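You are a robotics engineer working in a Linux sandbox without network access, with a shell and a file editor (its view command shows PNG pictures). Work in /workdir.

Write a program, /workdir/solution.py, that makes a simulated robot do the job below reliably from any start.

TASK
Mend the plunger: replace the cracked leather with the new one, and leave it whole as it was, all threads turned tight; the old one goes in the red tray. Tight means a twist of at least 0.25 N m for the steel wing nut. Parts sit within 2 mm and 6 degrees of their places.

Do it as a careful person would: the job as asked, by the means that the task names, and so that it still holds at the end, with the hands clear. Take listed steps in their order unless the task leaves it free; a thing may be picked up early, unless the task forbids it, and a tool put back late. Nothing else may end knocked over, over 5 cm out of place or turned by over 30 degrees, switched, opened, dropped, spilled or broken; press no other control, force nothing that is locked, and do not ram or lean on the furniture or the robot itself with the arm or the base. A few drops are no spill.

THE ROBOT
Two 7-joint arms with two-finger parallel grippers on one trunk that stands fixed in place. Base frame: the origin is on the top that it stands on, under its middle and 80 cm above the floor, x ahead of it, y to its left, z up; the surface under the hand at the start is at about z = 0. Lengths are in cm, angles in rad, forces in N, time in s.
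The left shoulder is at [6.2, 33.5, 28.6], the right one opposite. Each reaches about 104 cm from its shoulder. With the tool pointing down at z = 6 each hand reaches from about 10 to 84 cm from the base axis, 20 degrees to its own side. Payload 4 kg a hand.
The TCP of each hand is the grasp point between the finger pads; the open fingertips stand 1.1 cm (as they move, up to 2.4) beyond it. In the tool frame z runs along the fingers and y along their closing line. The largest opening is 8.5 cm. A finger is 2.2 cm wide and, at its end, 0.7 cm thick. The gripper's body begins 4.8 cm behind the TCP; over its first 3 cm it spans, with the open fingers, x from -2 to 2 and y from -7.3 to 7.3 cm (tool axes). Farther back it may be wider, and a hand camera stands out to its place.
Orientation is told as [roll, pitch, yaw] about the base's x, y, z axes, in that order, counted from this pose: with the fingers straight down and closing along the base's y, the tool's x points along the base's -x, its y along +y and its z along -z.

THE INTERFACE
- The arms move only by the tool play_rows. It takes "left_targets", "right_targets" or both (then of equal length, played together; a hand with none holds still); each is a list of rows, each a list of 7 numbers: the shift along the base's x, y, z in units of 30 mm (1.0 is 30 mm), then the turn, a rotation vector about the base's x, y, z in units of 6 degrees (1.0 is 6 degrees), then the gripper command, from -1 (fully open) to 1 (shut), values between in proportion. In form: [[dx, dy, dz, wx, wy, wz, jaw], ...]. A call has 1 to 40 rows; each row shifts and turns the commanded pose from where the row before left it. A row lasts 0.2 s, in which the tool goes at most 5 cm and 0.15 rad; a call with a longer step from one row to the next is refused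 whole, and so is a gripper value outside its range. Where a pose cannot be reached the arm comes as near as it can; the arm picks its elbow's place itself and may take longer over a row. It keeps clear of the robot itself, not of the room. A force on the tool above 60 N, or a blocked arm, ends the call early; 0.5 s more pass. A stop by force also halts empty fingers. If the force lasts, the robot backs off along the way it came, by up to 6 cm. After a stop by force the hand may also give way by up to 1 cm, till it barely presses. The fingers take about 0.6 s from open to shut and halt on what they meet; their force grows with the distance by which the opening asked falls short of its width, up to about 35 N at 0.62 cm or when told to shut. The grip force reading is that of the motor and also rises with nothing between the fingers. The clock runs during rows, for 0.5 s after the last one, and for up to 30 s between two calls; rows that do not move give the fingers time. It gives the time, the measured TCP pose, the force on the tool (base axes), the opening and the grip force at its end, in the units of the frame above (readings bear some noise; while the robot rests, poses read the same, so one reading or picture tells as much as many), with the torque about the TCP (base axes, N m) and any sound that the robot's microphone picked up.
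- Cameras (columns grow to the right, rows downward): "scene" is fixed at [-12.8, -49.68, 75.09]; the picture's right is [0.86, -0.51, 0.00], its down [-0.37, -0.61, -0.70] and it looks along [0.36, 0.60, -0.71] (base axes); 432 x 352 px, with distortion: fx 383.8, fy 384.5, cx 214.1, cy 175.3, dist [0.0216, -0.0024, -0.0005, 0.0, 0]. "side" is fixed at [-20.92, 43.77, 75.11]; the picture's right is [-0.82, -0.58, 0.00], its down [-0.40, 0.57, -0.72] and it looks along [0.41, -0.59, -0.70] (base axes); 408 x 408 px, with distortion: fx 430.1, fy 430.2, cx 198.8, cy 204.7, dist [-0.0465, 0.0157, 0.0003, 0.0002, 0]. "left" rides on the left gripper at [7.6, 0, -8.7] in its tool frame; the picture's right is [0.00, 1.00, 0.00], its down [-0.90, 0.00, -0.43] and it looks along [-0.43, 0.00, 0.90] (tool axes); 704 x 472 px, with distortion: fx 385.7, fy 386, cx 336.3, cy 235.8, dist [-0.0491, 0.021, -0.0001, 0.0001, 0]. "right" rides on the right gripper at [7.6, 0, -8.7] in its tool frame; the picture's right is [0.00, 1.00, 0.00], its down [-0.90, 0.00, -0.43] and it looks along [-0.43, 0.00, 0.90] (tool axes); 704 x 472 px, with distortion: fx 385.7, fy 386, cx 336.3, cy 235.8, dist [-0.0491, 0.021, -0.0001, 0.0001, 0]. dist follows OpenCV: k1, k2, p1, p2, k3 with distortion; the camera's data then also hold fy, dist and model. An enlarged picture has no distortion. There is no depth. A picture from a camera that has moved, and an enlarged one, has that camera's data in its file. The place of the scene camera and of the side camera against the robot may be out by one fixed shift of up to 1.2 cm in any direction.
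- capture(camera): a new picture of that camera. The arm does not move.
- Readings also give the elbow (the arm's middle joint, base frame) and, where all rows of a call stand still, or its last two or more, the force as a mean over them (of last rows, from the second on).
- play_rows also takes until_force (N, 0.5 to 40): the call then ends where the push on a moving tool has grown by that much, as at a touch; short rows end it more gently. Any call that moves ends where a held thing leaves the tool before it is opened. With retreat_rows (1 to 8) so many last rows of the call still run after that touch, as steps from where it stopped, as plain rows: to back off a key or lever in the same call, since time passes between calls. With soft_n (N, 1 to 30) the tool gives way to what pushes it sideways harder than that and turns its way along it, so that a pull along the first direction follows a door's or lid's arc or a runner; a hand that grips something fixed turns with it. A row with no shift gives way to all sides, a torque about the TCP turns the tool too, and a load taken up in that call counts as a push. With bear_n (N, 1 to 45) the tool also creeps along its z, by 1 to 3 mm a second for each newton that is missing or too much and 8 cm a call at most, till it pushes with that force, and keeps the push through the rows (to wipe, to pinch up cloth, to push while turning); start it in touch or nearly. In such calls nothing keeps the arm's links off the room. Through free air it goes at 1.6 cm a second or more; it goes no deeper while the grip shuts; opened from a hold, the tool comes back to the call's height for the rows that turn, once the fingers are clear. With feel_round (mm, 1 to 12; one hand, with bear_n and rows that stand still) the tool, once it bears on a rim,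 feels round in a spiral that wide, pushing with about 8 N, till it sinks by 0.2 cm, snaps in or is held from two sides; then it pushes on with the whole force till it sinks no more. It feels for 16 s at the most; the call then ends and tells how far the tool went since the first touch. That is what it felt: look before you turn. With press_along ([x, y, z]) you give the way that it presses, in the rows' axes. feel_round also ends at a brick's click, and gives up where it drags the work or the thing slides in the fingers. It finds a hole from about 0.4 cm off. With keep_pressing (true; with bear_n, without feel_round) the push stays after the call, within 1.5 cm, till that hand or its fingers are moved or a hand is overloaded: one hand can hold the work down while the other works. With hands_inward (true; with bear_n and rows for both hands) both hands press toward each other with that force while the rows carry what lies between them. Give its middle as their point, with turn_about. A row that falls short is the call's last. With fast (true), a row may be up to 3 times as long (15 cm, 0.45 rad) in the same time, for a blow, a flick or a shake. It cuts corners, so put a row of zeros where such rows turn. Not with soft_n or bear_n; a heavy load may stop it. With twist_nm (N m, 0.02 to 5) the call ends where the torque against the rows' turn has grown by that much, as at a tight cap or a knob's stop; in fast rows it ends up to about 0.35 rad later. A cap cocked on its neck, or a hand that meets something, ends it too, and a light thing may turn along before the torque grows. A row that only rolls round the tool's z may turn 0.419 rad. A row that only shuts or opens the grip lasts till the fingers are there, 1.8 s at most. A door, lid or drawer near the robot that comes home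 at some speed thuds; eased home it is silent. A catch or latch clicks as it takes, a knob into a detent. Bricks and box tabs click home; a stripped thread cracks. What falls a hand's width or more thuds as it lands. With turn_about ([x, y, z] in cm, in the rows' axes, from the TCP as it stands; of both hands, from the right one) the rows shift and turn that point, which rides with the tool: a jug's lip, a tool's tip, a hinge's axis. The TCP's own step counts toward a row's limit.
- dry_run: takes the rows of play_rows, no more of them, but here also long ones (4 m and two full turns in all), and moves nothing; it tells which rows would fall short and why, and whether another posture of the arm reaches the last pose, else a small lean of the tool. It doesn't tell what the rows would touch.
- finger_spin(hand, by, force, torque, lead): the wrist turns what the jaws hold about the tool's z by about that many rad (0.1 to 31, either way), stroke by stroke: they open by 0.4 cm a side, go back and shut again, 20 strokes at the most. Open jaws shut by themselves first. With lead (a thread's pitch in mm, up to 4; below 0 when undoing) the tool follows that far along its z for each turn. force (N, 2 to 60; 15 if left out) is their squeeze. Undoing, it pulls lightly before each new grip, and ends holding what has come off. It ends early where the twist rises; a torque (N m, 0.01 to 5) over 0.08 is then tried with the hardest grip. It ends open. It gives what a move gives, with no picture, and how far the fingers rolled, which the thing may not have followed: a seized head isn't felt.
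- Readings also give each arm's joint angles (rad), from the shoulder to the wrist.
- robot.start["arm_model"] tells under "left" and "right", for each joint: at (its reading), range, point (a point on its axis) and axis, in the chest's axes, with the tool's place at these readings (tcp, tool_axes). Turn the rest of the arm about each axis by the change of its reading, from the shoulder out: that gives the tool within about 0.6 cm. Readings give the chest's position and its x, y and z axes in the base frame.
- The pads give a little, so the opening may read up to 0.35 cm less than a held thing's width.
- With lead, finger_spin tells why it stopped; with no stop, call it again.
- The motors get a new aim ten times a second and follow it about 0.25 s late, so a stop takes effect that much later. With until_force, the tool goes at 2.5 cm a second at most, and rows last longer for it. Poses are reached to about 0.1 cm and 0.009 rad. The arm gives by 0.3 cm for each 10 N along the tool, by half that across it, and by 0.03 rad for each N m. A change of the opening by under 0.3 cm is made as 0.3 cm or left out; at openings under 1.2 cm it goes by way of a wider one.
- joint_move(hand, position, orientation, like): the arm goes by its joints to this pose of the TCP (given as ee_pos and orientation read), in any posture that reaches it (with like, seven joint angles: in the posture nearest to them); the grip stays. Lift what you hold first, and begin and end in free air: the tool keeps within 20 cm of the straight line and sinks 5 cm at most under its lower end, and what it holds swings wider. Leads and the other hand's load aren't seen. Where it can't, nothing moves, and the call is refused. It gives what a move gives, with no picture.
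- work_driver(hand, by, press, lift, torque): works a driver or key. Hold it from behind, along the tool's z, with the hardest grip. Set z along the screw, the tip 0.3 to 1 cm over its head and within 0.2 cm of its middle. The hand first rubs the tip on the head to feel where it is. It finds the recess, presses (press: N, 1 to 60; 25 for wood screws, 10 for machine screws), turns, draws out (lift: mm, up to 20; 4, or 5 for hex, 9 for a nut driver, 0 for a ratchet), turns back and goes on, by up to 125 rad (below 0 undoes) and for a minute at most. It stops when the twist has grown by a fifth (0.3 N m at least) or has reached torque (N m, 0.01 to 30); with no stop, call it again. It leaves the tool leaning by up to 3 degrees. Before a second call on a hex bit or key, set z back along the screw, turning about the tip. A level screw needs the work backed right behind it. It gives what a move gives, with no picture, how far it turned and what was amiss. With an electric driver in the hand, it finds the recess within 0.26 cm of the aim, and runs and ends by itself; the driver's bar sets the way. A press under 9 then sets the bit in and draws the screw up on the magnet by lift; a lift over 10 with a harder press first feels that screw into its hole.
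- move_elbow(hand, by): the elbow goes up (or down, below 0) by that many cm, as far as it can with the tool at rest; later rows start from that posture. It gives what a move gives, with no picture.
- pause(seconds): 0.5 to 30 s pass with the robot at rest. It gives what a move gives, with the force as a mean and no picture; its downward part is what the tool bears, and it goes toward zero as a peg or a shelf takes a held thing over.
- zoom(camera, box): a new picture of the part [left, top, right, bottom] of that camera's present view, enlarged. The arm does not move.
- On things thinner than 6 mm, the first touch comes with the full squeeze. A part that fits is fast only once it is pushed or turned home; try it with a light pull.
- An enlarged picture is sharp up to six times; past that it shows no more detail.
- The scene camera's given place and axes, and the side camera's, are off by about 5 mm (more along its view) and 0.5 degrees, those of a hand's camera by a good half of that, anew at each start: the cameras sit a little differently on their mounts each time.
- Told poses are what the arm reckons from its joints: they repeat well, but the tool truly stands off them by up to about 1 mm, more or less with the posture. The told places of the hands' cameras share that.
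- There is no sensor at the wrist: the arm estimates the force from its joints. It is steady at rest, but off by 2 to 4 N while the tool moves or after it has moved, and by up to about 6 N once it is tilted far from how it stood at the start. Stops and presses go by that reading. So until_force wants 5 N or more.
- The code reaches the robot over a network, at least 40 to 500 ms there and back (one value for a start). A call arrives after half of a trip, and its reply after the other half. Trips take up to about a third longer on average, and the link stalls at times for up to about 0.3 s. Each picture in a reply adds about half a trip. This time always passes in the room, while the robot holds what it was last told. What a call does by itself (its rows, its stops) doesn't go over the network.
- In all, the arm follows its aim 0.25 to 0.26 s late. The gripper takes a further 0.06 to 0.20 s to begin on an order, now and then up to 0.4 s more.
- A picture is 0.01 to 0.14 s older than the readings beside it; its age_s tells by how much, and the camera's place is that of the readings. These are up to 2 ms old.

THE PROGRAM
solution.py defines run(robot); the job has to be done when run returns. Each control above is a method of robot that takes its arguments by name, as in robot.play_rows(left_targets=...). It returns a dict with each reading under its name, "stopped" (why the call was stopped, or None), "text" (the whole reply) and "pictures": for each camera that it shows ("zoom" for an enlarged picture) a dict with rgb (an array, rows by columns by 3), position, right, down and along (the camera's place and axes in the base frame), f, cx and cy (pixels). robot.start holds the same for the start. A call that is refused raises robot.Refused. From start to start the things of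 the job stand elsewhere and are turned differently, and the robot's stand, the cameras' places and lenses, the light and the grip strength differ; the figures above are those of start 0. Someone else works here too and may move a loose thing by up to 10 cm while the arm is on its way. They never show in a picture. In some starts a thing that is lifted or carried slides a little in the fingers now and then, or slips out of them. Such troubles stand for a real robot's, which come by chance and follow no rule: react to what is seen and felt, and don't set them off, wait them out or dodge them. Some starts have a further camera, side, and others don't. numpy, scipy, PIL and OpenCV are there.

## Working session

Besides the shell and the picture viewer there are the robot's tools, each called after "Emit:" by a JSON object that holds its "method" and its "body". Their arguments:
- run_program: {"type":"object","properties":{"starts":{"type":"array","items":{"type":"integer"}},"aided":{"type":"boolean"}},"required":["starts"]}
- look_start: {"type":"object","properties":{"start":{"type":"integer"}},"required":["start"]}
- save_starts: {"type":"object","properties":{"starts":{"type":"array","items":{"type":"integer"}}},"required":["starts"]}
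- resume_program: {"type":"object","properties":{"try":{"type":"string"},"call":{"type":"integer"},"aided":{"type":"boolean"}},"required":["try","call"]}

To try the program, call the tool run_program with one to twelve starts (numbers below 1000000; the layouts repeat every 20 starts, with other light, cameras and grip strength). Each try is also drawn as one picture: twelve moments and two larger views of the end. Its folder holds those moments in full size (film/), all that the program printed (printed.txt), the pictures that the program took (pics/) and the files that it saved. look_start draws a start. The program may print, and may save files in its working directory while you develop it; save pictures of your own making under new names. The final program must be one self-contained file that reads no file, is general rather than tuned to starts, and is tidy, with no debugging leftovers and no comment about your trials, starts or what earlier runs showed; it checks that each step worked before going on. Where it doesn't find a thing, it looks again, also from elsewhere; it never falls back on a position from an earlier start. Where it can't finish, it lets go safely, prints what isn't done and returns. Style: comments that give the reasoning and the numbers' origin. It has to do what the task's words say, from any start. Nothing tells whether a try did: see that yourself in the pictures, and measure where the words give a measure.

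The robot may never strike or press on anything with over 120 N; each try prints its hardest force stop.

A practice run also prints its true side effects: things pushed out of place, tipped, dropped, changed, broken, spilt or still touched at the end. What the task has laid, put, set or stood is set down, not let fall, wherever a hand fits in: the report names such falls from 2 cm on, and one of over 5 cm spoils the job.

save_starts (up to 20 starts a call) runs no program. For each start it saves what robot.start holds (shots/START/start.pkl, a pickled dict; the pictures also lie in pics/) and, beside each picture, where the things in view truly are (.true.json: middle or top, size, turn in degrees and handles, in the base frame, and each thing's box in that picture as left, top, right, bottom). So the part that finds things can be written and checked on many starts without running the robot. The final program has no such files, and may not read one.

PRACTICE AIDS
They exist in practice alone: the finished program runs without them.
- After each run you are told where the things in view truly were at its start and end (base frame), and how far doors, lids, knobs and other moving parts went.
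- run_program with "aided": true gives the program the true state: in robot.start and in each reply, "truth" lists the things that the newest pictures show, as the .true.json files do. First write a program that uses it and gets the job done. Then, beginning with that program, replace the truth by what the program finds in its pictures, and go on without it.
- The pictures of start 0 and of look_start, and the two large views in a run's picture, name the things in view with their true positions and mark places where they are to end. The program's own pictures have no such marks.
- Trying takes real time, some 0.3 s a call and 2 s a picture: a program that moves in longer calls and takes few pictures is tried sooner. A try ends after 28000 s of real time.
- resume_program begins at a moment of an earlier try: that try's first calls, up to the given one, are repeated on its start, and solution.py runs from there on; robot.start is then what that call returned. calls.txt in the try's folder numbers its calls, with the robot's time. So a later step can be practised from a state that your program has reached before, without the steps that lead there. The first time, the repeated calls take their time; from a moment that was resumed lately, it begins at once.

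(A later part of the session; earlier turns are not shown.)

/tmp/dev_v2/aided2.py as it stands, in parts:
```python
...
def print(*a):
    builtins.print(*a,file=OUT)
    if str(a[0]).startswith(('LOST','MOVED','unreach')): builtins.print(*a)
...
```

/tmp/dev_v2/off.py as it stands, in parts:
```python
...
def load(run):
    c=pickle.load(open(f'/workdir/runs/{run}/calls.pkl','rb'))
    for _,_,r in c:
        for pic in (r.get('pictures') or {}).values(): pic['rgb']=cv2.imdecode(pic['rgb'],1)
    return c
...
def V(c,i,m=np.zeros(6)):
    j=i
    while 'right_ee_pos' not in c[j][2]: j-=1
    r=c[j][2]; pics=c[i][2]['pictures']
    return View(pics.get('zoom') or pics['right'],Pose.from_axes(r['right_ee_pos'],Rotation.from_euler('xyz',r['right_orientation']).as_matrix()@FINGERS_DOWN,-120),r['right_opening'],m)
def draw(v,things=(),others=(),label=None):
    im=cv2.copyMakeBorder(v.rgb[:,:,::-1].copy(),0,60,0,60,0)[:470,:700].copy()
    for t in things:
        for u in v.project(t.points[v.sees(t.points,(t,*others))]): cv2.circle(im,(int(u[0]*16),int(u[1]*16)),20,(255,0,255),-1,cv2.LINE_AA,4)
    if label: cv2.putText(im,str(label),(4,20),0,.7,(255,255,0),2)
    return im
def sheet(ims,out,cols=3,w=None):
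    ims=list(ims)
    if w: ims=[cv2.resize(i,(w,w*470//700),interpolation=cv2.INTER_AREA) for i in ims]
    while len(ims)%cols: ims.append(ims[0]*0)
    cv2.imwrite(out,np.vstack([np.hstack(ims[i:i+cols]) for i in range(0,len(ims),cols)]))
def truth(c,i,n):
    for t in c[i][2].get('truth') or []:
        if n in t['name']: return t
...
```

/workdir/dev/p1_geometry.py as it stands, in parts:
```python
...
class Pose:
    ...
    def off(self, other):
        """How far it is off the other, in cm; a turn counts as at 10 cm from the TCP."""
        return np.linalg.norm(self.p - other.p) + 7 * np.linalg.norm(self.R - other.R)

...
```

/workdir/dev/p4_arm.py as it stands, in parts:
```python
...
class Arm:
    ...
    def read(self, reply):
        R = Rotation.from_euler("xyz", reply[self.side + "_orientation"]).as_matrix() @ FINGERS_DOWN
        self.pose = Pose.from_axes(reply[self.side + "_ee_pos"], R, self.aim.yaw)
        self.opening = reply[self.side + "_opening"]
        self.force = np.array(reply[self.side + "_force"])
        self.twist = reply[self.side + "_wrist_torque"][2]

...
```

Emit:
{"method": "resume_program", "body": {"try": "runs/015_start1", "call": 117, "aided": true}}

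```text
start 1: the program ran to its end; ended at 804 s after 242 calls; force stops 0; side effects: daisy was pushed out of place; scrap tray was pushed out of place; picture: runs/024_start1/film.png
truly, at the start (base frame, cm): new leather middle [2.5, -20.1, 0.9], turned 116.0 degrees; brass spreader middle [14.0, -2.0, 8.1], turned -90.0 degrees; steel wing nut middle [14.0, -2.0, 10.8], turned -90.0 degrees; cracked leather middle [14.0, -2.0, 7.1], turned -90.0 degrees; scrap tray top [12.5, 13.0, 0.4], turned -90.0 degrees; flower press crank middle [43.0, 6.0, 28.4], turned to 0.0 degrees (shut 0.0, open 1800.0); flower press platen middle [49.0, 6.0, 11.5], slid to 0.0 (shut 0.0, open 8.6); olive soap cake middle [28.0, -29.0, 2.0], turned -98.0 degrees; 50 gram weight middle [41.0, -34.0, 1.4], turned -90.0 degrees; daisy head middle [31.5, 4.5, 0.7], turned -10.0 degrees; 20 gram weight middle [41.0, -28.5, 1.0], turned -90.0 degrees; 100 gram weight middle [41.0, -39.5, 1.8], turned -90.0 degrees; 20 gram weight middle [41.0, -23.0, 1.0], turned -90.0 degrees; daisy head middle [29.0, 16.0, 0.7], turned -90.0 degrees; beeswax block middle [28.0, -18.0, 1.9], turned -80.0 degrees; daisy head middle [25.5, 9.5, 0.7], turned -50.0 degrees
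truly, at the end (base frame, cm): new leather middle [2.5, -20.1, 0.9], turned 116.0 degrees; brass spreader middle [13.9, -2.0, 8.1], turned -90.0 degrees; steel wing nut middle [18.0, -9.4, 0.9], turned 89.0 degrees; cracked leather middle [13.9, -2.0, 7.1], turned -90.0 degrees; scrap tray top [22.6, -1.8, 0.9], turned -102.0 degrees; red tray middle [22.6, -1.8, 1.4], turned -102.0 degrees; beeswax block middle [25.9, -17.1, 1.9], turned -84.0 degrees; daisy head middle [31.8, -5.1, 0.7], turned 12.0 degrees; daisy head middle [31.5, 4.5, 0.7], turned -10.0 degrees; daisy head middle [25.5, 9.5, 0.7], turned -50.0 degrees; olive soap cake middle [28.0, -29.0, 2.0], turned -98.0 degrees; nutcracker lever middle [53.8, 54.0, 20.8], turned to 0.0 degrees (shut 0.0, open 93.0); 20 gram weight middle [41.0, -23.0, 1.0], turned -90.0 degrees; flower press crank middle [43.0, 6.0, 28.4], turned to 0.0 degrees (shut 0.0, open 1800.0); daisy head middle [29.0, 16.0, 0.7], turned -90.0 degrees; 20 gram weight middle [41.0, -28.5, 1.0], turned -90.0 degrees
truly, parts that move: flower press crank turns from 0 (shut) to 1800 (open) degrees: 0 at the start, 0 to 0 on the way, 0 at the end; flower press platen slides from 0 (shut) to 86 (open) mm: 0 at the start, 0 to 0 on the way, 0 at the end; nutcracker lever turns from 0 (shut) to 93 (open) degrees: 0 at the start, 0 to 0 on the way, 0 at the end
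=== recovered nut in 23 calls
Trouble: a finger met something on its way down to the wing nut
Trouble: the jaws did not close on the wing nut as they should
Trouble: a finger met something on its way down to the wing nut
=== recovered nut in 70 calls
Trouble: the wing nut is no longer where it was
Trouble: a finger met something on its way down to the wing nut
Trouble: a finger met something on its way down to the wing nut
Trouble: a finger met something on its way down to the wing nut
Trouble: a finger met something on its way down to the wing nut
Trouble: a finger met something on its way down to the wing nut
Trouble: a finger met something on its way down to the wing nut
Trouble: a finger met something on its way down to the wing nut
Traceback (most recent call last):
  File "solution.py", line 1538, in run
    try: _run(p)
         ~~~~^^^
  File "solution.py", line 1594, in _run
    _drops(job,['nut']*7,5,0.6,5)
    ~~~~~~^^^^^^^^^^^^^^^^^^^^^^^
  File "solution.py", line 1589, in _drops
    t0=len(_CALLS); _until_held(job,part); print('=== recovered',name,'in',len(_CALLS)-t0,'calls')
                    ~~~~~~~~~~~^^^^^^^^^^
  File "solution.py", line 1581, in _until_held
    raise GiveUp('test')
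<run_path>.GiveUp: test
```

```bash
cd /workdir; grep -vE "^ *[0-9]+ t[0-9]" runs/024_start1/steps.txt | cut -c1-170 | tail -n +16 | head -150
```

```text
33    fallen? wing nut [22.01 16.02  1.42] mid[21.2  15.96  1.17] tilt 0.3 yaw 121 score 0.81 best 0.82 TRUE [21.2, 16.0, 1.2] yaw 121.0 tilt 0
   chose of 71 yaw -44 lean [0. 0.] [2.0, np.float64(0.4960887261978626)]
36    inspect wing nut mid[21.25 15.97  1.17] tilt 0.4 yaw 121 score 0.78 best 0.80 TRUE [21.2, 16.0, 1.2] yaw 121.0 tilt 0
39    inspect wing nut mid[21.27 15.99  1.17] tilt 0.4 yaw 121 score 0.76 best 0.76 TRUE [21.2, 16.0, 1.2] yaw 121.0 tilt 0
42    in hand wing nut mid[21.28 16.01  5.11] tilt 1.2 yaw 112 score 0.76 tool [0.05 0.03 1.59] skew 1.2 TRUE [21.3, 16.0, 5.1] yaw 113.0 tilt 1
=== dropped wing nut at [15.64  1.82 12.4 ]
49    inspect_rod wing nut None best 0.12 TRUE [10.7, 16.3, 1.6] yaw -163.0 tilt 0
50    fallen? wing nut [30.25 -2.75  1.  ] None best 0.29 TRUE [10.7, 16.3, 1.6] yaw -163.0 tilt 0
51    fallen? wing nut [11.5  -4.75  1.  ] None best 0.63 TRUE [10.7, 16.3, 1.6] yaw -163.0 tilt 0
52    fallen? wing nut [16.25 -0.5   1.17] None best 0.48 TRUE [10.7, 16.3, 1.6] yaw -163.0 tilt 0
53    fallen? wing nut [ 4.5  -1.75  1.  ] None best 0.34 TRUE [10.7, 16.3, 1.6] yaw -163.0 tilt 0
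54    fallen? wing nut [ 3.25 -7.25  0.84] None best 0.34 TRUE [10.7, 16.3, 1.6] yaw -163.0 tilt 0
55    fallen? wing nut [14.    3.25  1.17] None best 0.42 TRUE [10.7, 16.3, 1.6] yaw -163.0 tilt 0
56    fallen? wing nut [14.01 -2.    9.  ] None best 0.45 TRUE [10.7, 16.3, 1.6] yaw -163.0 tilt 0
60    inspect_rod wing nut None best 0.14 TRUE [10.7, 16.3, 1.6] yaw -163.0 tilt 0
61    fallen? wing nut [10.5  16.5   1.17] mid[10.63 16.42  1.4 ] tilt 0.8 yaw 17 score 0.69 best 0.70 TRUE [10.7, 16.3, 1.6] yaw -163.0 tilt 0
   chose of 10 yaw 2 lean [0. 0.] [2.0, np.float64(0.48983312935347634)]
64    inspect wing nut mid[10.77 16.29  1.52] tilt 1.0 yaw 17 score 0.78 best 0.78 TRUE [10.7, 16.3, 1.6] yaw -163.0 tilt 0
67    inspect wing nut mid[10.81 16.29  1.53] tilt 1.0 yaw 17 score 0.75 best 0.75 TRUE [10.7, 16.3, 1.6] yaw -163.0 tilt 0
70    in hand wing nut mid[10.66 16.13  5.64] tilt 2.9 yaw 23 score 0.70 tool [ 0.16 -0.15  1.42] skew 3.1 TRUE [10.7, 16.1, 5.6] yaw -157.0 tilt 3
## === recovered nut in 23 calls
=== dropped wing nut at [15.78 -1.44 12.4 ]
77    inspect_rod wing nut None best 0.14 TRUE [28.6, -13.8, 0.9] yaw 29.0 tilt 90
78    fallen? wing nut [5.25 3.   1.  ] None best 0.37 TRUE [28.6, -13.8, 0.9] yaw 29.0 tilt 90
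79    fallen? wing nut [15.5 -7.   1. ] None best 0.30 TRUE [28.6, -13.8, 0.9] yaw 29.0 tilt 90
80    fallen? wing nut [6. 5. 1.] None best 0.37 TRUE [28.6, -13.8, 0.9] yaw 29.0 tilt 90
81    fallen? wing nut [13.25 -5.75  1.  ] None best 0.46 TRUE [28.6, -13.8, 0.9] yaw 29.0 tilt 90
82    fallen? wing nut [ 5.25 -1.    1.  ] None best 0.34 TRUE [28.6, -13.8, 0.9] yaw 29.0 tilt 90
83    fallen? wing nut [28.75  5.75  1.  ] None best 0.18 TRUE [28.6, -13.8, 0.9] yaw 29.0 tilt 90
84    fallen? wing nut [14.01 -2.    9.  ] None best 0.40 TRUE [28.6, -13.8, 0.9] yaw 29.0 tilt 90
88    inspect_rod wing nut None best 0.14 TRUE [28.6, -13.8, 0.9] yaw 29.0 tilt 90
89    fallen? wing nut [ 28.75 -13.75   1.  ] mid[ 28.69 -13.73   1.01] tilt 89.6 yaw 29 score 0.69 best 0.69 TRUE [28.6, -13.8, 0.9] yaw 29.0 tilt 90
   chose of 15 yaw -61 lean [-22. -12.] [4.6, np.float64(0.15710814519305227)]
92    inspect wing nut mid[ 28.62 -13.76   1.  ] tilt 89.9 yaw 29 score 0.82 best 0.82 TRUE [28.6, -13.8, 0.9] yaw 29.0 tilt 90
## Trouble: a finger met something on its way down to the wing nut
97    fallen? wing nut [ 28.75 -13.75   1.  ] mid[ 28.63 -13.73   1.  ] tilt 89.8 yaw 29 score 0.79 best 0.79 TRUE [28.6, -13.8, 0.9] yaw 29.0 tilt 90
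   chose of 3 yaw -61 lean [0. 0.] [4.6, np.float64(0.12917062388048706)]
100    inspect wing nut mid[ 28.64 -13.74   1.  ] tilt 89.7 yaw 29 score 0.81 best 0.82 TRUE [28.6, -13.8, 0.9] yaw 29.0 tilt 90
103    inspect wing nut mid[ 28.62 -13.71   1.  ] tilt 89.9 yaw 29 score 0.80 best 0.80 TRUE [28.6, -13.8, 0.9] yaw 29.0 tilt 90
## Trouble: the jaws did not close on the wing nut as they should
109    fallen? wing nut [ 30.   -15.5    1.17] mid[ 30.02 -15.39   1.18] tilt 1.0 yaw 115 score 0.80 best 0.80 TRUE [30.0, -15.4, 1.2] yaw 115.0 tilt 0
   chose of 7 yaw -50 lean [-8. -6.] [2.0, np.float64(0.4923434753072624)]
112    inspect wing nut mid[ 30.01 -15.42   1.18] tilt 1.0 yaw 114 score 0.75 best 0.76 TRUE [30.0, -15.4, 1.2] yaw 115.0 tilt 0
## Trouble: a finger met something on its way down to the wing nut
117    fallen? wing nut [ 30.   -15.5    1.17] mid[ 30.01 -15.4    1.18] tilt 1.0 yaw 114 score 0.78 best 0.78 TRUE [30.0, -15.4, 1.2] yaw 115.0 tilt 0
   chose of 75 yaw -30 lean [-20. -35.] [array([-2.63,  3.52,  0.  ]), np.float64(3.7275169260259107)]
125    fallen? wing nut [ 30.5 -28.    1. ] None best 0.29 TRUE [29.4, -13.7, 1.2] yaw 95.0 tilt 0
126    fallen? wing nut [ 30.75 -30.75   0.84] None best 0.27 TRUE [29.4, -13.7, 1.2] yaw 95.0 tilt 0
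127    fallen? wing nut [ 30.5  -32.75   0.84] None best 0.25 TRUE [29.4, -13.7, 1.2] yaw 95.0 tilt 0
132    inspect_rod wing nut None best 0.15 TRUE [29.4, -13.7, 1.2] yaw 95.0 tilt 0
133    fallen? wing nut [ 29.5  -13.75   1.17] mid[ 29.39 -13.62   1.36] tilt 12.8 yaw 96 score 0.74 best 0.74 TRUE [29.4, -13.7, 1.2] yaw 95.0 tilt 0
   chose of 26 yaw 6 lean [  1. -10.] [4.6, np.float64(0.461923588674069)]
136    inspect wing nut mid[ 29.41 -13.66   1.18] tilt 0.6 yaw 95 score 0.70 best 0.70 TRUE [29.4, -13.7, 1.2] yaw 95.0 tilt 0
   chose of 5 yaw 5 lean [  1. -10.] [4.6, np.float64(0.9952119381865061)]
139    inspect wing nut mid[ 29.37 -13.68   1.18] tilt 0.6 yaw 95 score 0.68 best 0.69 TRUE [29.4, -13.7, 1.2] yaw 95.0 tilt 0
142    inspect wing nut mid[ 29.36 -13.66   1.18] tilt 0.5 yaw 96 score 0.55 best 0.56 TRUE [29.4, -13.7, 1.2] yaw 95.0 tilt 0
145    in hand wing nut mid[ 29.4  -13.71   5.12] tilt 0.6 yaw 95 score 0.88 tool [0.02 0.03 1.66] skew 9.7 TRUE [29.4, -13.7, 5.2] yaw 95.0 tilt 0
## === recovered nut in 70 calls
=== dropped wing nut at [15.12 -4.   12.4 ]
152    inspect_rod wing nut None best 0.10 TRUE [18.0, -7.1, 0.9] yaw 73.0 tilt 126
153    fallen? wing nut [18.   -7.    0.84] mid[18.  -7.1  0.9] tilt 127.0 yaw 74 score 0.70 best 0.71 TRUE [18.0, -7.1, 0.9] yaw 73.0 tilt 126
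   chose of 34 yaw -196 lean [ 4. 14.] [4.6, np.float64(0.38848211753898754)]
156    inspect wing nut None best 0.28 TRUE [17.6, -7.6, 1.0] yaw 79.0 tilt 100
## Trouble: the wing nut is no longer where it was
159    inspect_rod wing nut None best 0.15 TRUE [17.6, -7.6, 1.0] yaw 79.0 tilt 100
160    fallen? wing nut [-7.   -2.25  0.84] None best 0.37 TRUE [17.6, -7.6, 1.0] yaw 79.0 tilt 100
161    fallen? wing nut [17.75 -7.75  1.  ] mid[17.57 -7.58  0.96] tilt 99.7 yaw 79 score 0.64 best 0.64 TRUE [17.6, -7.6, 1.0] yaw 79.0 tilt 100
   chose of 28 yaw -191 lean [ 3. 15.] [4.6, np.float64(0.38663054077687264)]
164    inspect wing nut mid[17.56 -7.6   0.96] tilt 99.7 yaw 79 score 0.67 best 0.68 TRUE [17.6, -7.6, 1.0] yaw 79.0 tilt 100
## Trouble: a finger met something on its way down to the wing nut
169    inspect_rod wing nut None best 0.06 TRUE [17.6, -7.6, 1.0] yaw 79.0 tilt 98
170    fallen? wing nut [17.25 -6.75  1.  ] mid[17.58 -7.63  0.96] tilt 98.5 yaw 78 score 0.66 best 0.66 TRUE [17.6, -7.6, 1.0] yaw 79.0 tilt 98
   chose of 30 yaw -192 lean [ 2. 10.] [4.6, np.float64(0.3266501548366372)]
173    inspect wing nut mid[17.56 -7.61  0.96] tilt 98.5 yaw 78 score 0.67 best 0.67 TRUE [17.6, -7.6, 1.0] yaw 79.0 tilt 98
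## Trouble: a finger met something on its way down to the wing nut
178    inspect_rod wing nut None best 0.07 TRUE [17.6, -7.8, 1.0] yaw 79.0 tilt 102
179    fallen? wing nut [17.25 -7.    1.  ] mid[17.56 -7.74  0.96] tilt 102.0 yaw 78 score 0.62 best 0.63 TRUE [17.6, -7.8, 1.0] yaw 79.0 tilt 102
   chose of 65 yaw -90 lean [0. 0.] [array([-0.85,  4.4 ,  0.  ]), np.float64(3.8080345825554947)]
187    inspect_rod wing nut None best 0.16 TRUE [17.1, -6.9, 1.2] yaw 89.0 tilt 94
188    fallen? wing nut [17. -7.  1.] mid[17.05 -7.03  0.96] tilt 95.3 yaw 90 score 0.66 best 0.66 TRUE [17.1, -6.9, 1.2] yaw 89.0 tilt 94
   chose of 1 yaw -91 lean [0. 0.] [1.7, np.float64(0.5215502411929598)]
191    inspect wing nut mid[17.08 -7.06  0.96] tilt 93.8 yaw 90 score 0.45 best 0.46 TRUE [17.1, -6.9, 1.2] yaw 89.0 tilt 94
   chose of 8 yaw -180 lean [ 0. 20.] [4.6, np.float64(0.2724190893958165)]
194    inspect wing nut mid[17.02 -6.94  1.09] tilt 93.6 yaw 89 score 0.68 best 0.69 TRUE [17.1, -6.9, 1.2] yaw 89.0 tilt 94
## Trouble: a finger met something on its way down to the wing nut
199    inspect_rod wing nut None best 0.07 TRUE [17.1, -6.9, 1.2] yaw 89.0 tilt 94
200    fallen? wing nut [17. -7.  1.] mid[17.02 -6.93  1.03] tilt 93.7 yaw 89 score 0.65 best 0.65 TRUE [17.1, -6.9, 1.2] yaw 89.0 tilt 94
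   chose of 8 yaw -181 lean [ 0. 15.] [4.6, np.float64(0.4015110628010483)]
203    inspect wing nut mid[17.05 -6.94  1.12] tilt 93.7 yaw 89 score 0.68 best 0.68 TRUE [17.1, -6.9, 1.2] yaw 89.0 tilt 94
## Trouble: a finger met something on its way down to the wing nut
208    inspect_rod wing nut None best 0.07 TRUE [17.1, -7.0, 1.2] yaw 89.0 tilt 94
209    fallen? wing nut [17. -7.  1.] mid[17.04 -6.93  1.05] tilt 93.7 yaw 89 score 0.62 best 0.63 TRUE [17.1, -7.0, 1.2] yaw 89.0 tilt 94
   chose of 8 yaw -181 lean [ 0. 20.] [4.6, np.float64(0.3297008197076283)]
212    inspect wing nut mid[17.05 -6.96  1.09] tilt 93.5 yaw 89 score 0.66 best 0.66 TRUE [17.1, -7.0, 1.2] yaw 89.0 tilt 94
## Trouble: a finger met something on its way down to the wing nut
217    inspect_rod wing nut None best 0.11 TRUE [17.1, -7.0, 1.2] yaw 89.0 tilt 94
218    fallen? wing nut [17. -7.  1.] mid[17.06 -6.94  1.03] tilt 93.6 yaw 89 score 0.66 best 0.67 TRUE [17.1, -7.0, 1.2] yaw 89.0 tilt 94
   chose of 53 yaw -90 lean [0. 0.] [array([ 0.9 , -2.86,  0.  ]), 0]
226    inspect_rod wing nut None best 0.15 TRUE [18.0, -9.4, 0.9] yaw 89.0 tilt 90
227    fallen? wing nut [18.  -9.5  1. ] mid[17.98 -9.39  1.01] tilt 89.1 yaw 89 score 0.72 best 0.72 TRUE [18.0, -9.4, 0.9] yaw 89.0 tilt 90
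   chose of 8 yaw -181 lean [0. 0.] [4.6, np.float64(0.16473898427103473)]
231    inspect wing nut mid[18.02 -9.41  1.  ] tilt 90.0 yaw 90 score 0.75 best 0.76 TRUE [18.0, -9.4, 0.9] yaw 89.0 tilt 90
## Trouble: a finger met something on its way down to the wing nut
236    fallen? wing nut [18.  -9.5  1. ] mid[18.02 -9.42  0.99] tilt 90.2 yaw 90 score 0.73 best 0.75 TRUE [18.0, -9.4, 0.9] yaw 89.0 tilt 90
   chose of 8 yaw -0 lean [0. 0.] [4.6, np.float64(0.15071194290634837)]
239    inspect wing nut mid[17.98 -9.42  0.98] tilt 90.9 yaw 89 score 0.63 best 0.65 TRUE [18.0, -9.4, 0.9] yaw 89.0 tilt 90
## Trouble: a finger met something on its way down to the wing nut
## Traceback (most recent call last):
  File "solution.py", line 1538, in run
    try: _run(p)
         ~~~~^^^
  File "solution.py", line 1594, in _run
    _drops(job,['nut']*7,5,0.6,5)
    ~~~~~~^^^^^^^^^^^^^^^^^^^^^^^
  File "solution.py", line 1589, in _drops
    t0=len(_CALLS); _until_held(job,part); print('=== recovered',name,'in',len(_CALLS)-t0,'calls')
                    ~~~~~~~~~~~^^^^^^^^^^
  File "solution.py", line 1581, in _until_held
    raise GiveUp('test')
<run_path>.GiveUp: test
```

```bash
cd /workdir; grep -E "^ *[0-9]+ t[0-9]" runs/024_start1/steps.txt | cut -c1-190 | awk '$1>=60 && $1<=200'; python - <<'E'
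exec(open('/workdir/dev/off.py').read().split("if __name__")[0])
c=load('024_start1'); last=None
for i,(n,k,r) in enumerate(c):
    t=truth(c,i,'scrap tray')
    if t and (t['centre'],t['yaw'])!=last: last=(t['centre'],t['yaw']); print(i,last,t['tilt'])
sheet([draw(V(c,i),label=i) for i in (64,67,70,76,87,100,112,156,173)],'/workdir/pics/m1.png',3,600)
E
```

```text
 63 t408.8 take n34 p[10.63, 16.43, 10.88] o[-0.  0.  2.] F[0.7, -1.0, 0.1] Tz-0.1 w5.56 g0.1   
 65 t410.6 take n2 p[10.84, 16.29, 7.58] o[-0.  0.  2.] F[-0.6, -1.5, 1.5] Tz-0.1 w5.56 g0.1   
 66 t413.3 take n9 p[10.76, 16.33, 3.03] o[-0.  0.  2.] F[0.2, -3.0, -0.9] Tz-0.15 w5.56 g0.1 {'until_force': 8}  
 68 t419.6 take n1 p[10.79, 16.32, 3.08] o[-0.  0.  2.] F[0.9, -2.6, 1.2] Tz-0.04 w2.16 g33.0   
 69 t421.2 lift<take n4 p[10.82, 16.29, 7.06] o[0. 0. 2.] F[0.7, 0.5, -2.2] Tz-0.07 w2.16 g33.0   
 72 t425.8 go n13 p[16.0, -1.29, 14.89] o[0. 3. 2.] F[-1.1, 0.4, -2.0] Tz-0.07 w2.16 g33.6   
 73 t427.4  n1 p[15.99, -1.26, 14.99] o[0. 3. 2.] F[-1.1, 0.5, 0.1] Tz-0.08 w6.08 g0.1   
 74 t429.6  n7 p[15.99, -1.26, 14.99] o[0. 3. 2.] F[-1.0, 0.5, 0.1] Tz-0.08 w6.08 g0.1   
 75 t430.8 recover n2 p[15.99, -1.32, 17.04] o[0. 3. 2.] F[-0.6, -0.3, -0.1] Tz-0.17 w6.08 g0.1   
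 86 t477.0 overlooks<find n31 p[22.02, -4.98, 31.99] o[  0.   0. 180.] F[0.0, -0.2, 0.1] Tz-0.24 w0.0 g26.8   
 91 t493.7 take n30 p[28.52, -13.35, 10.51] o[ -0. -25. -61.] F[2.5, -1.6, 1.8] Tz-0.13 w6.28 g0.1   
 93 t495.4 take n2 p[28.37, -13.33, 7.04] o[ -0. -25. -61.] F[1.4, -1.8, 1.6] Tz-0.11 w6.28 g0.0   
 94 t497.4 take n10 p[28.45, -13.36, 5.48] o[ -0. -25. -61.] F[-0.5, -0.7, 1.1] Tz-0.14 w6.28 g0.2 {'until_force': 8} stopped in row 6 (right hand): the force on the tool changed by as muc 
 95 t499.9 recover n8 p[28.41, -13.32, 17.02] o[ -0. -25. -61.] F[-0.2, -0.6, 0.4] Tz-0.11 w6.28 g0.1   
 99 t508.0 take n9 p[28.17, -12.84, 10.2] o[ -0.   0. -61.] F[1.2, -1.3, -1.0] Tz-0.02 w6.28 g0.1   
101 t509.7 take n2 p[28.11, -12.91, 6.71] o[ -0.   0. -61.] F[-0.3, -1.3, 0.2] Tz-0.04 w6.28 g0.0   
102 t512.3 take n9 p[28.16, -12.89, 2.24] o[  0.   0. -61.] F[-0.4, -2.7, 0.7] Tz-0.01 w6.28 g0.0 {'until_force': 8}  
104 t515.4 take n6 p[28.25, -12.9, 2.03] o[  0.   0. -61.] F[-0.3, -1.5, 1.8] Tz-0.14 w5.35 g0.2 {'until_force': 6} stopped in row 6 (right hand): the force on the tool changed by as muc 
105 t517.5 take n1 p[28.16, -12.79, 2.4] o[  0.   0. -61.] F[-1.8, -2.8, 10.9] Tz-0.17 w0.4 g28.6   
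106 t519.5 hold<take n1 p[28.13, -12.79, 2.42] o[ -0.   0. -61.] F[-0.9, -1.9, 0.0] Tz-0.09 w6.19 g0.0   
107 t522.3 recover n10 p[28.17, -12.9, 17.03] o[  0.   0. -61.] F[-0.7, 0.9, -0.6] Tz-0.14 w6.19 g0.0   
111 t532.4 take n17 p[29.84, -15.13, 10.67] o[  0. -10. -51.] F[-0.1, -1.3, 1.6] Tz-0.08 w5.59 g0.0   
113 t534.2 take n2 p[29.79, -15.16, 7.22] o[  0. -10. -51.] F[0.7, 0.1, 0.2] Tz-0.22 w5.59 g0.0   
114 t536.0 take n10 p[29.82, -15.13, 5.89] o[ -0. -10. -51.] F[0.5, -1.0, 2.7] Tz-0.04 w5.59 g0.1 {'until_force': 8} stopped in row 5 (right hand): the force on the tool changed by as muc 
115 t538.4 recover n8 p[29.78, -15.18, 17.0] o[  0. -10. -51.] F[0.0, -1.6, -0.2] Tz-0.12 w5.59 g0.2   
119 t548.3 drag<take n13 p[32.2, -18.41, 10.84] o[ -0. -40. -30.] F[-0.6, -0.7, 0.7] Tz-0.1 w0.0 g26.1   
120 t549.5 drag<take n2 p[32.26, -18.44, 6.3] o[ -0. -40. -30.] F[1.4, -1.6, 0.3] Tz-0.04 w0.0 g26.6   
121 t552.3 drag<take n9 p[32.32, -18.34, 3.37] o[  0. -40. -30.] F[2.1, 0.5, 1.0] Tz-0.34 w0.0 g26.9 {'until_force': 6} stopped in row 9 (right hand): the force on the tool changed by as muc
122 t555.2 drag<take n11 p[30.5, -15.53, 3.32] o[ -0. -40. -30.] F[5.4, -7.1, 20.2] Tz0.02 w0.0 g26.4 {'bear_n': 6}  
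123 t557.3 drag<take n6 p[30.23, -15.21, 16.26] o[  0. -40. -30.] F[1.2, -1.2, 1.7] Tz-0.13 w0.0 g26.7   
129 t577.8 overlooks<find n31 p[21.74, -4.6, 31.31] o[  0.  -0. 180.] F[0.3, 0.2, 1.9] Tz-0.18 w0.0 g27.0   
130 t578.8 overlooks<find n1 p[21.93, -5.08, 31.98] o[  0.  -0. 180.] F[0.3, -0.8, -0.4] Tz-0.15 w0.0 g27.0   
135 t596.1 take n35 p[29.65, -13.57, 11.0] o[ -0. -10.   6.] F[-0.5, 0.9, 0.7] Tz-0.1 w6.24 g0.0   
138 t598.8 take n5 p[29.15, -13.7, 10.74] o[ -0. -10.   6.] F[-0.3, 0.7, 0.3] Tz-0.11 w6.24 g0.1   
140 t600.6 take n2 p[29.1, -13.73, 7.22] o[ -0. -10.   6.] F[0.4, -1.0, -1.1] Tz-0.1 w6.24 g0.2   
141 t603.5 take n10 p[29.13, -13.72, 2.71] o[ -0. -10.   6.] F[0.1, -0.6, -1.6] Tz-0.07 w6.24 g0.0 {'until_force': 8}  
143 t605.9 take n1 p[29.13, -13.72, 2.72] o[  0. -10.   6.] F[-0.2, -0.6, -1.1] Tz-0.1 w4.56 g33.0   
144 t607.5 lift<take n4 p[29.14, -13.76, 6.75] o[  0. -10.   6.] F[-0.8, -0.5, -1.4] Tz-0.08 w4.56 g32.5   
147 t611.6 go n11 p[14.86, -4.07, 15.16] o[  0. -10.   5.] F[-0.3, -0.3, 0.3] Tz-0.06 w4.56 g32.7   
148 t613.0  n1 p[14.88, -4.1, 15.15] o[  0. -10.   5.] F[-0.2, -0.2, 0.6] Tz-0.05 w6.72 g0.1   
149 t615.2  n7 p[14.88, -4.1, 15.15] o[  0. -10.   5.] F[-0.2, -0.5, 0.7] Tz-0.05 w6.72 g0.0   
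150 t616.4 recover n2 p[14.85, -4.14, 17.02] o[  0. -10.   5.] F[0.1, -0.4, -1.2] Tz-0.15 w6.72 g0.2   
155 t631.3 take n35 p[18.01, -7.2, 10.41] o[  0. -15. 164.] F[-1.6, -0.5, 0.4] Tz0.03 w6.24 g0.0   
157 t633.7 recover n5 p[18.05, -7.17, 16.98] o[  0. -15. 164.] F[0.3, -0.2, -0.2] Tz0.0 w6.24 g0.1   
163 t647.7 take n7 p[17.67, -7.69, 10.37] o[  0. -15. 169.] F[-1.1, -0.3, 0.1] Tz-0.21 w6.24 g0.0   
165 t649.5 take n2 p[17.73, -7.68, 6.91] o[  0. -15. 169.] F[-1.0, 0.3, 0.0] Tz-0.12 w6.24 g0.0   
166 t652.0 take n9 p[17.77, -7.64, 3.67] o[  0. -15. 169.] F[-2.5, -0.1, 0.3] Tz-0.18 w6.24 g0.1 {'until_force': 8} stopped in row 9 (right hand): the force on the tool changed by as muc 
167 t654.6 recover n9 p[17.78, -7.69, 16.98] o[  0. -15. 169.] F[0.0, -1.0, 0.0] Tz-0.17 w6.24 g0.0   
172 t664.0 take n7 p[18.11, -7.85, 10.34] o[ -0. -10. 169.] F[0.7, 0.4, 2.0] Tz-0.04 w6.24 g0.0   
174 t665.8 take n2 p[18.14, -7.8, 6.85] o[  0. -10. 169.] F[0.9, -1.4, 1.5] Tz-0.01 w6.24 g0.0   
175 t668.4 take n9 p[18.2, -7.75, 3.44] o[ -0. -10. 169.] F[0.2, -1.0, 3.5] Tz-0.07 w6.28 g0.2 {'until_force': 8} stopped in row 9 (right hand): the force on the tool changed by as muc 
176 t671.3 recover n10 p[18.14, -7.74, 16.98] o[ -0. -10. 169.] F[-0.5, -0.2, -1.9] Tz-0.07 w6.24 g0.0   
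181 t683.8 drag<take n19 p[18.23, -11.5, 10.63] o[ -0.   0. -90.] F[-0.7, 0.2, -0.7] Tz-0.02 w0.0 g23.5   
182 t684.9 drag<take n2 p[18.25, -11.56, 6.15] o[ -0.   0. -90.] F[-0.7, -0.7, 0.1] Tz-0.12 w0.0 g23.6   
183 t687.5 drag<take n9 p[18.2, -11.54, 2.67] o[ -0.   0. -90.] F[-0.7, -0.1, -2.2] Tz0.03 w0.0 g23.3 {'until_force': 6}  
184 t689.8 drag<take n12 p[17.87, -10.27, 2.62] o[  0.  -1. -90.] F[2.0, -2.0, -2.7] Tz-0.1 w0.0 g23.9 {'until_force': 12} stopped in row 7 (right hand): the force on the tool changed by as 
185 t691.8 drag<take n6 p[17.96, -10.14, 17.11] o[  0.   0. -90.] F[-0.9, -0.4, -0.5] Tz-0.02 w0.0 g24.0   
190 t701.3 take n7 p[16.81, -6.93, 10.86] o[ -0.   1. -90.] F[-1.2, -1.8, 1.1] Tz-0.14 w3.6 g0.0   
193 t707.0 take n18 p[18.5, -7.01, 10.52] o[  0. -20. 180.] F[-0.1, -1.0, -0.4] Tz-0.09 w6.19 g0.2   
195 t708.8 take n2 p[18.45, -6.82, 7.15] o[  0. -20. 180.] F[0.9, -1.8, 0.7] Tz-0.1 w6.19 g0.1   
196 t711.5 take n9 p[18.51, -6.81, 3.66] o[  -1.  -19. -180.] F[-1.4, -1.5, 0.5] Tz-0.04 w6.19 g0.0 {'until_force': 8} stopped in row 9 (right hand): the force on the tool changed by as muc 
197 t714.0 recover n9 p[18.5, -6.88, 16.99] o[ -0. -20. 180.] F[1.3, 0.2, 0.0] Tz-0.05 w6.19 g0.1   Traceback (most recent call last):
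  File "<stdin>", line 5, in <module>
KeyError: 'centre'
```

View /workdir/pics/m1.png

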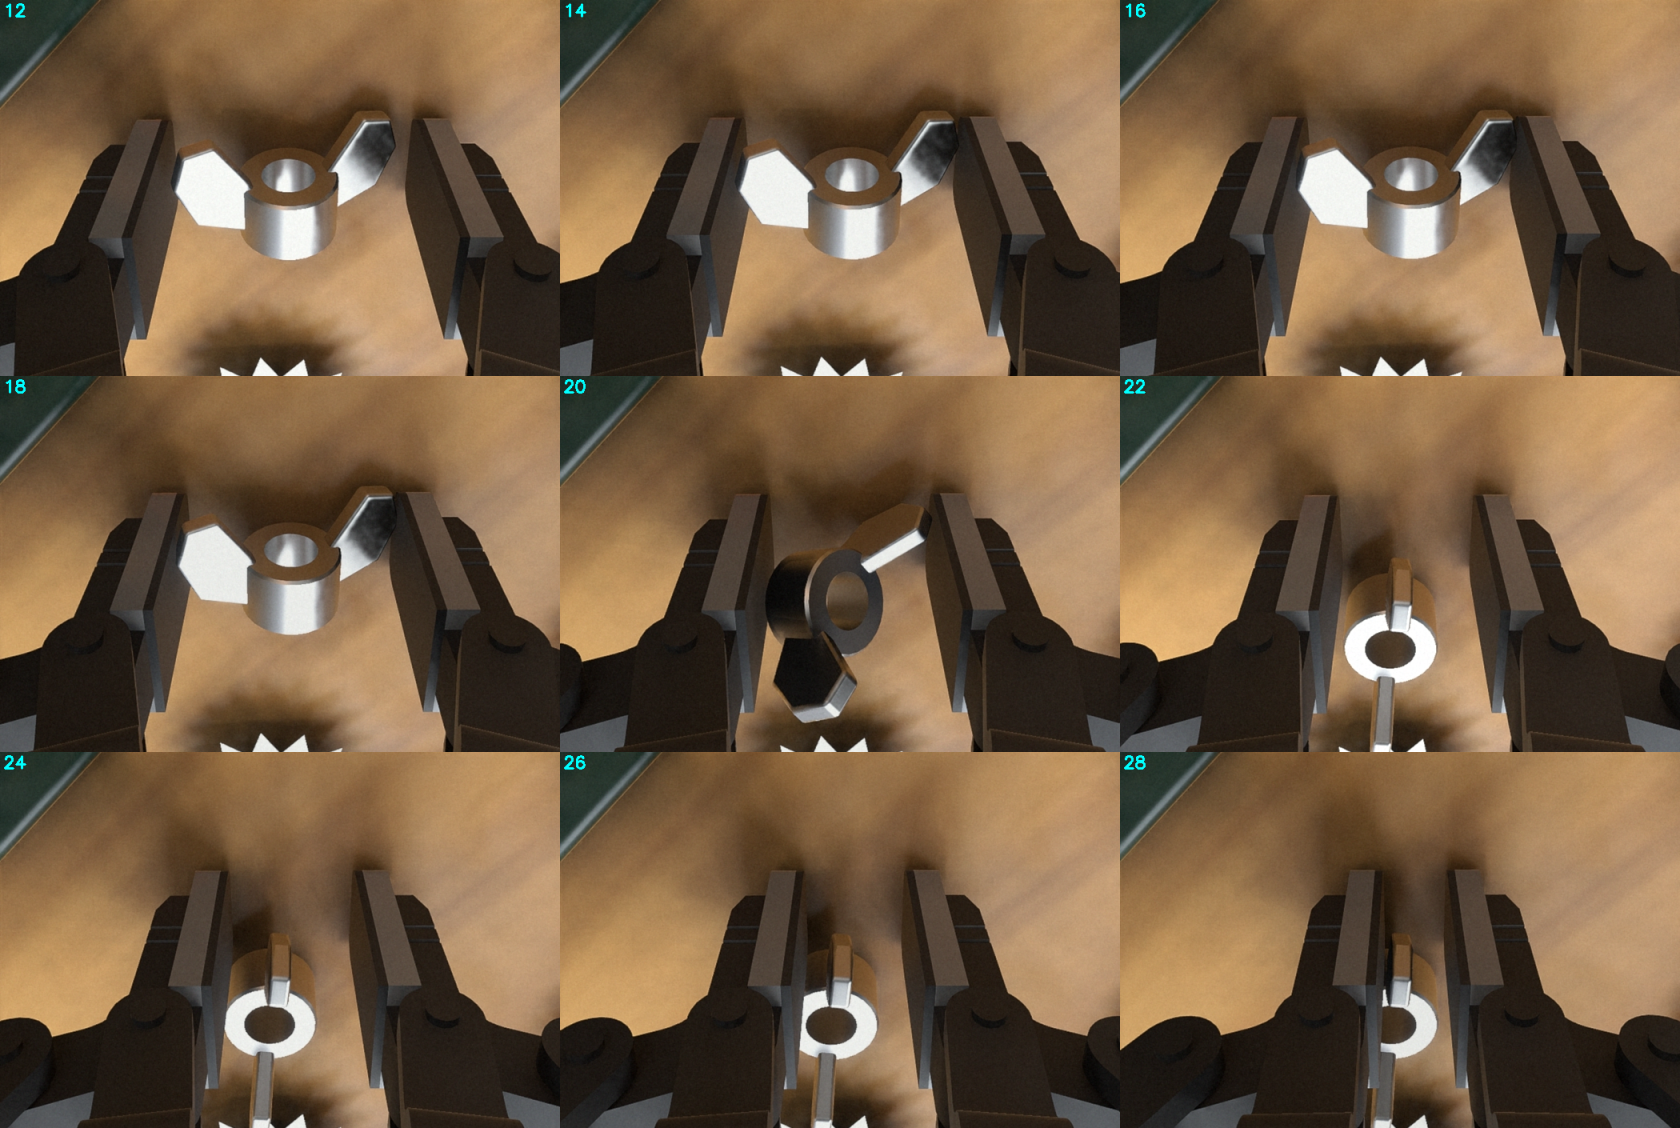

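```bash
cd /workdir && python - <<'E'
exec(open('/workdir/dev/off.py').read().split("if __name__")[0])
c=load('024_start1'); last=None
for i,(n,k,r) in enumerate(c):
    t=truth(c,i,'red tray')
    if t and (t['centre'],t['yaw'])!=last: last=(t['centre'],t['yaw']); print(i,last,t['tilt'])
sheet([draw(V(c,i),label=i) for i in (64,67,70,76,87,100,112,156,173)],'/workdir/pics/m1.png',3,600)
E
```

```text
0 ([12.5, 13.0, 0.9], -90.0) 0
68 ([12.7, 12.0, 0.9], -88.0) 0
69 ([12.8, 11.9, 4.8], -88.0) 0
70 ([12.8, 12.0, 4.8], -88.0) 0
72 ([17.8, -5.6, 12.6], -88.0) 3
73 ([19.2, -1.9, 5.0], -85.0) 68
74 ([19.0, -1.9, 4.9], -85.0) 66
122 ([19.2, -1.7, 4.9], -89.0) 64
155 ([21.9, -1.5, 2.3], -102.0) 12
156 ([22.0, -1.5, 1.7], -102.0) 6
166 ([22.1, -1.5, 1.7], -103.0) 6
175 ([22.2, -1.8, 1.7], -103.0) 9
176 ([22.1, -1.7, 1.7], -102.0) 6
184 ([22.0, -1.1, 1.8], -106.0) 8
185 ([22.0, -1.1, 1.7], -107.0) 6
205 ([22.0, -1.0, 1.7], -107.0) 6
214 ([22.1, -1.0, 1.7], -107.0) 6
222 ([22.1, -1.0, 1.8], -106.0) 8
223 ([22.8, -1.5, 1.4], -102.0) 5
233 ([22.7, -1.5, 1.4], -102.0) 5
241 ([22.6, -1.8, 1.4], -102.0) 5
```

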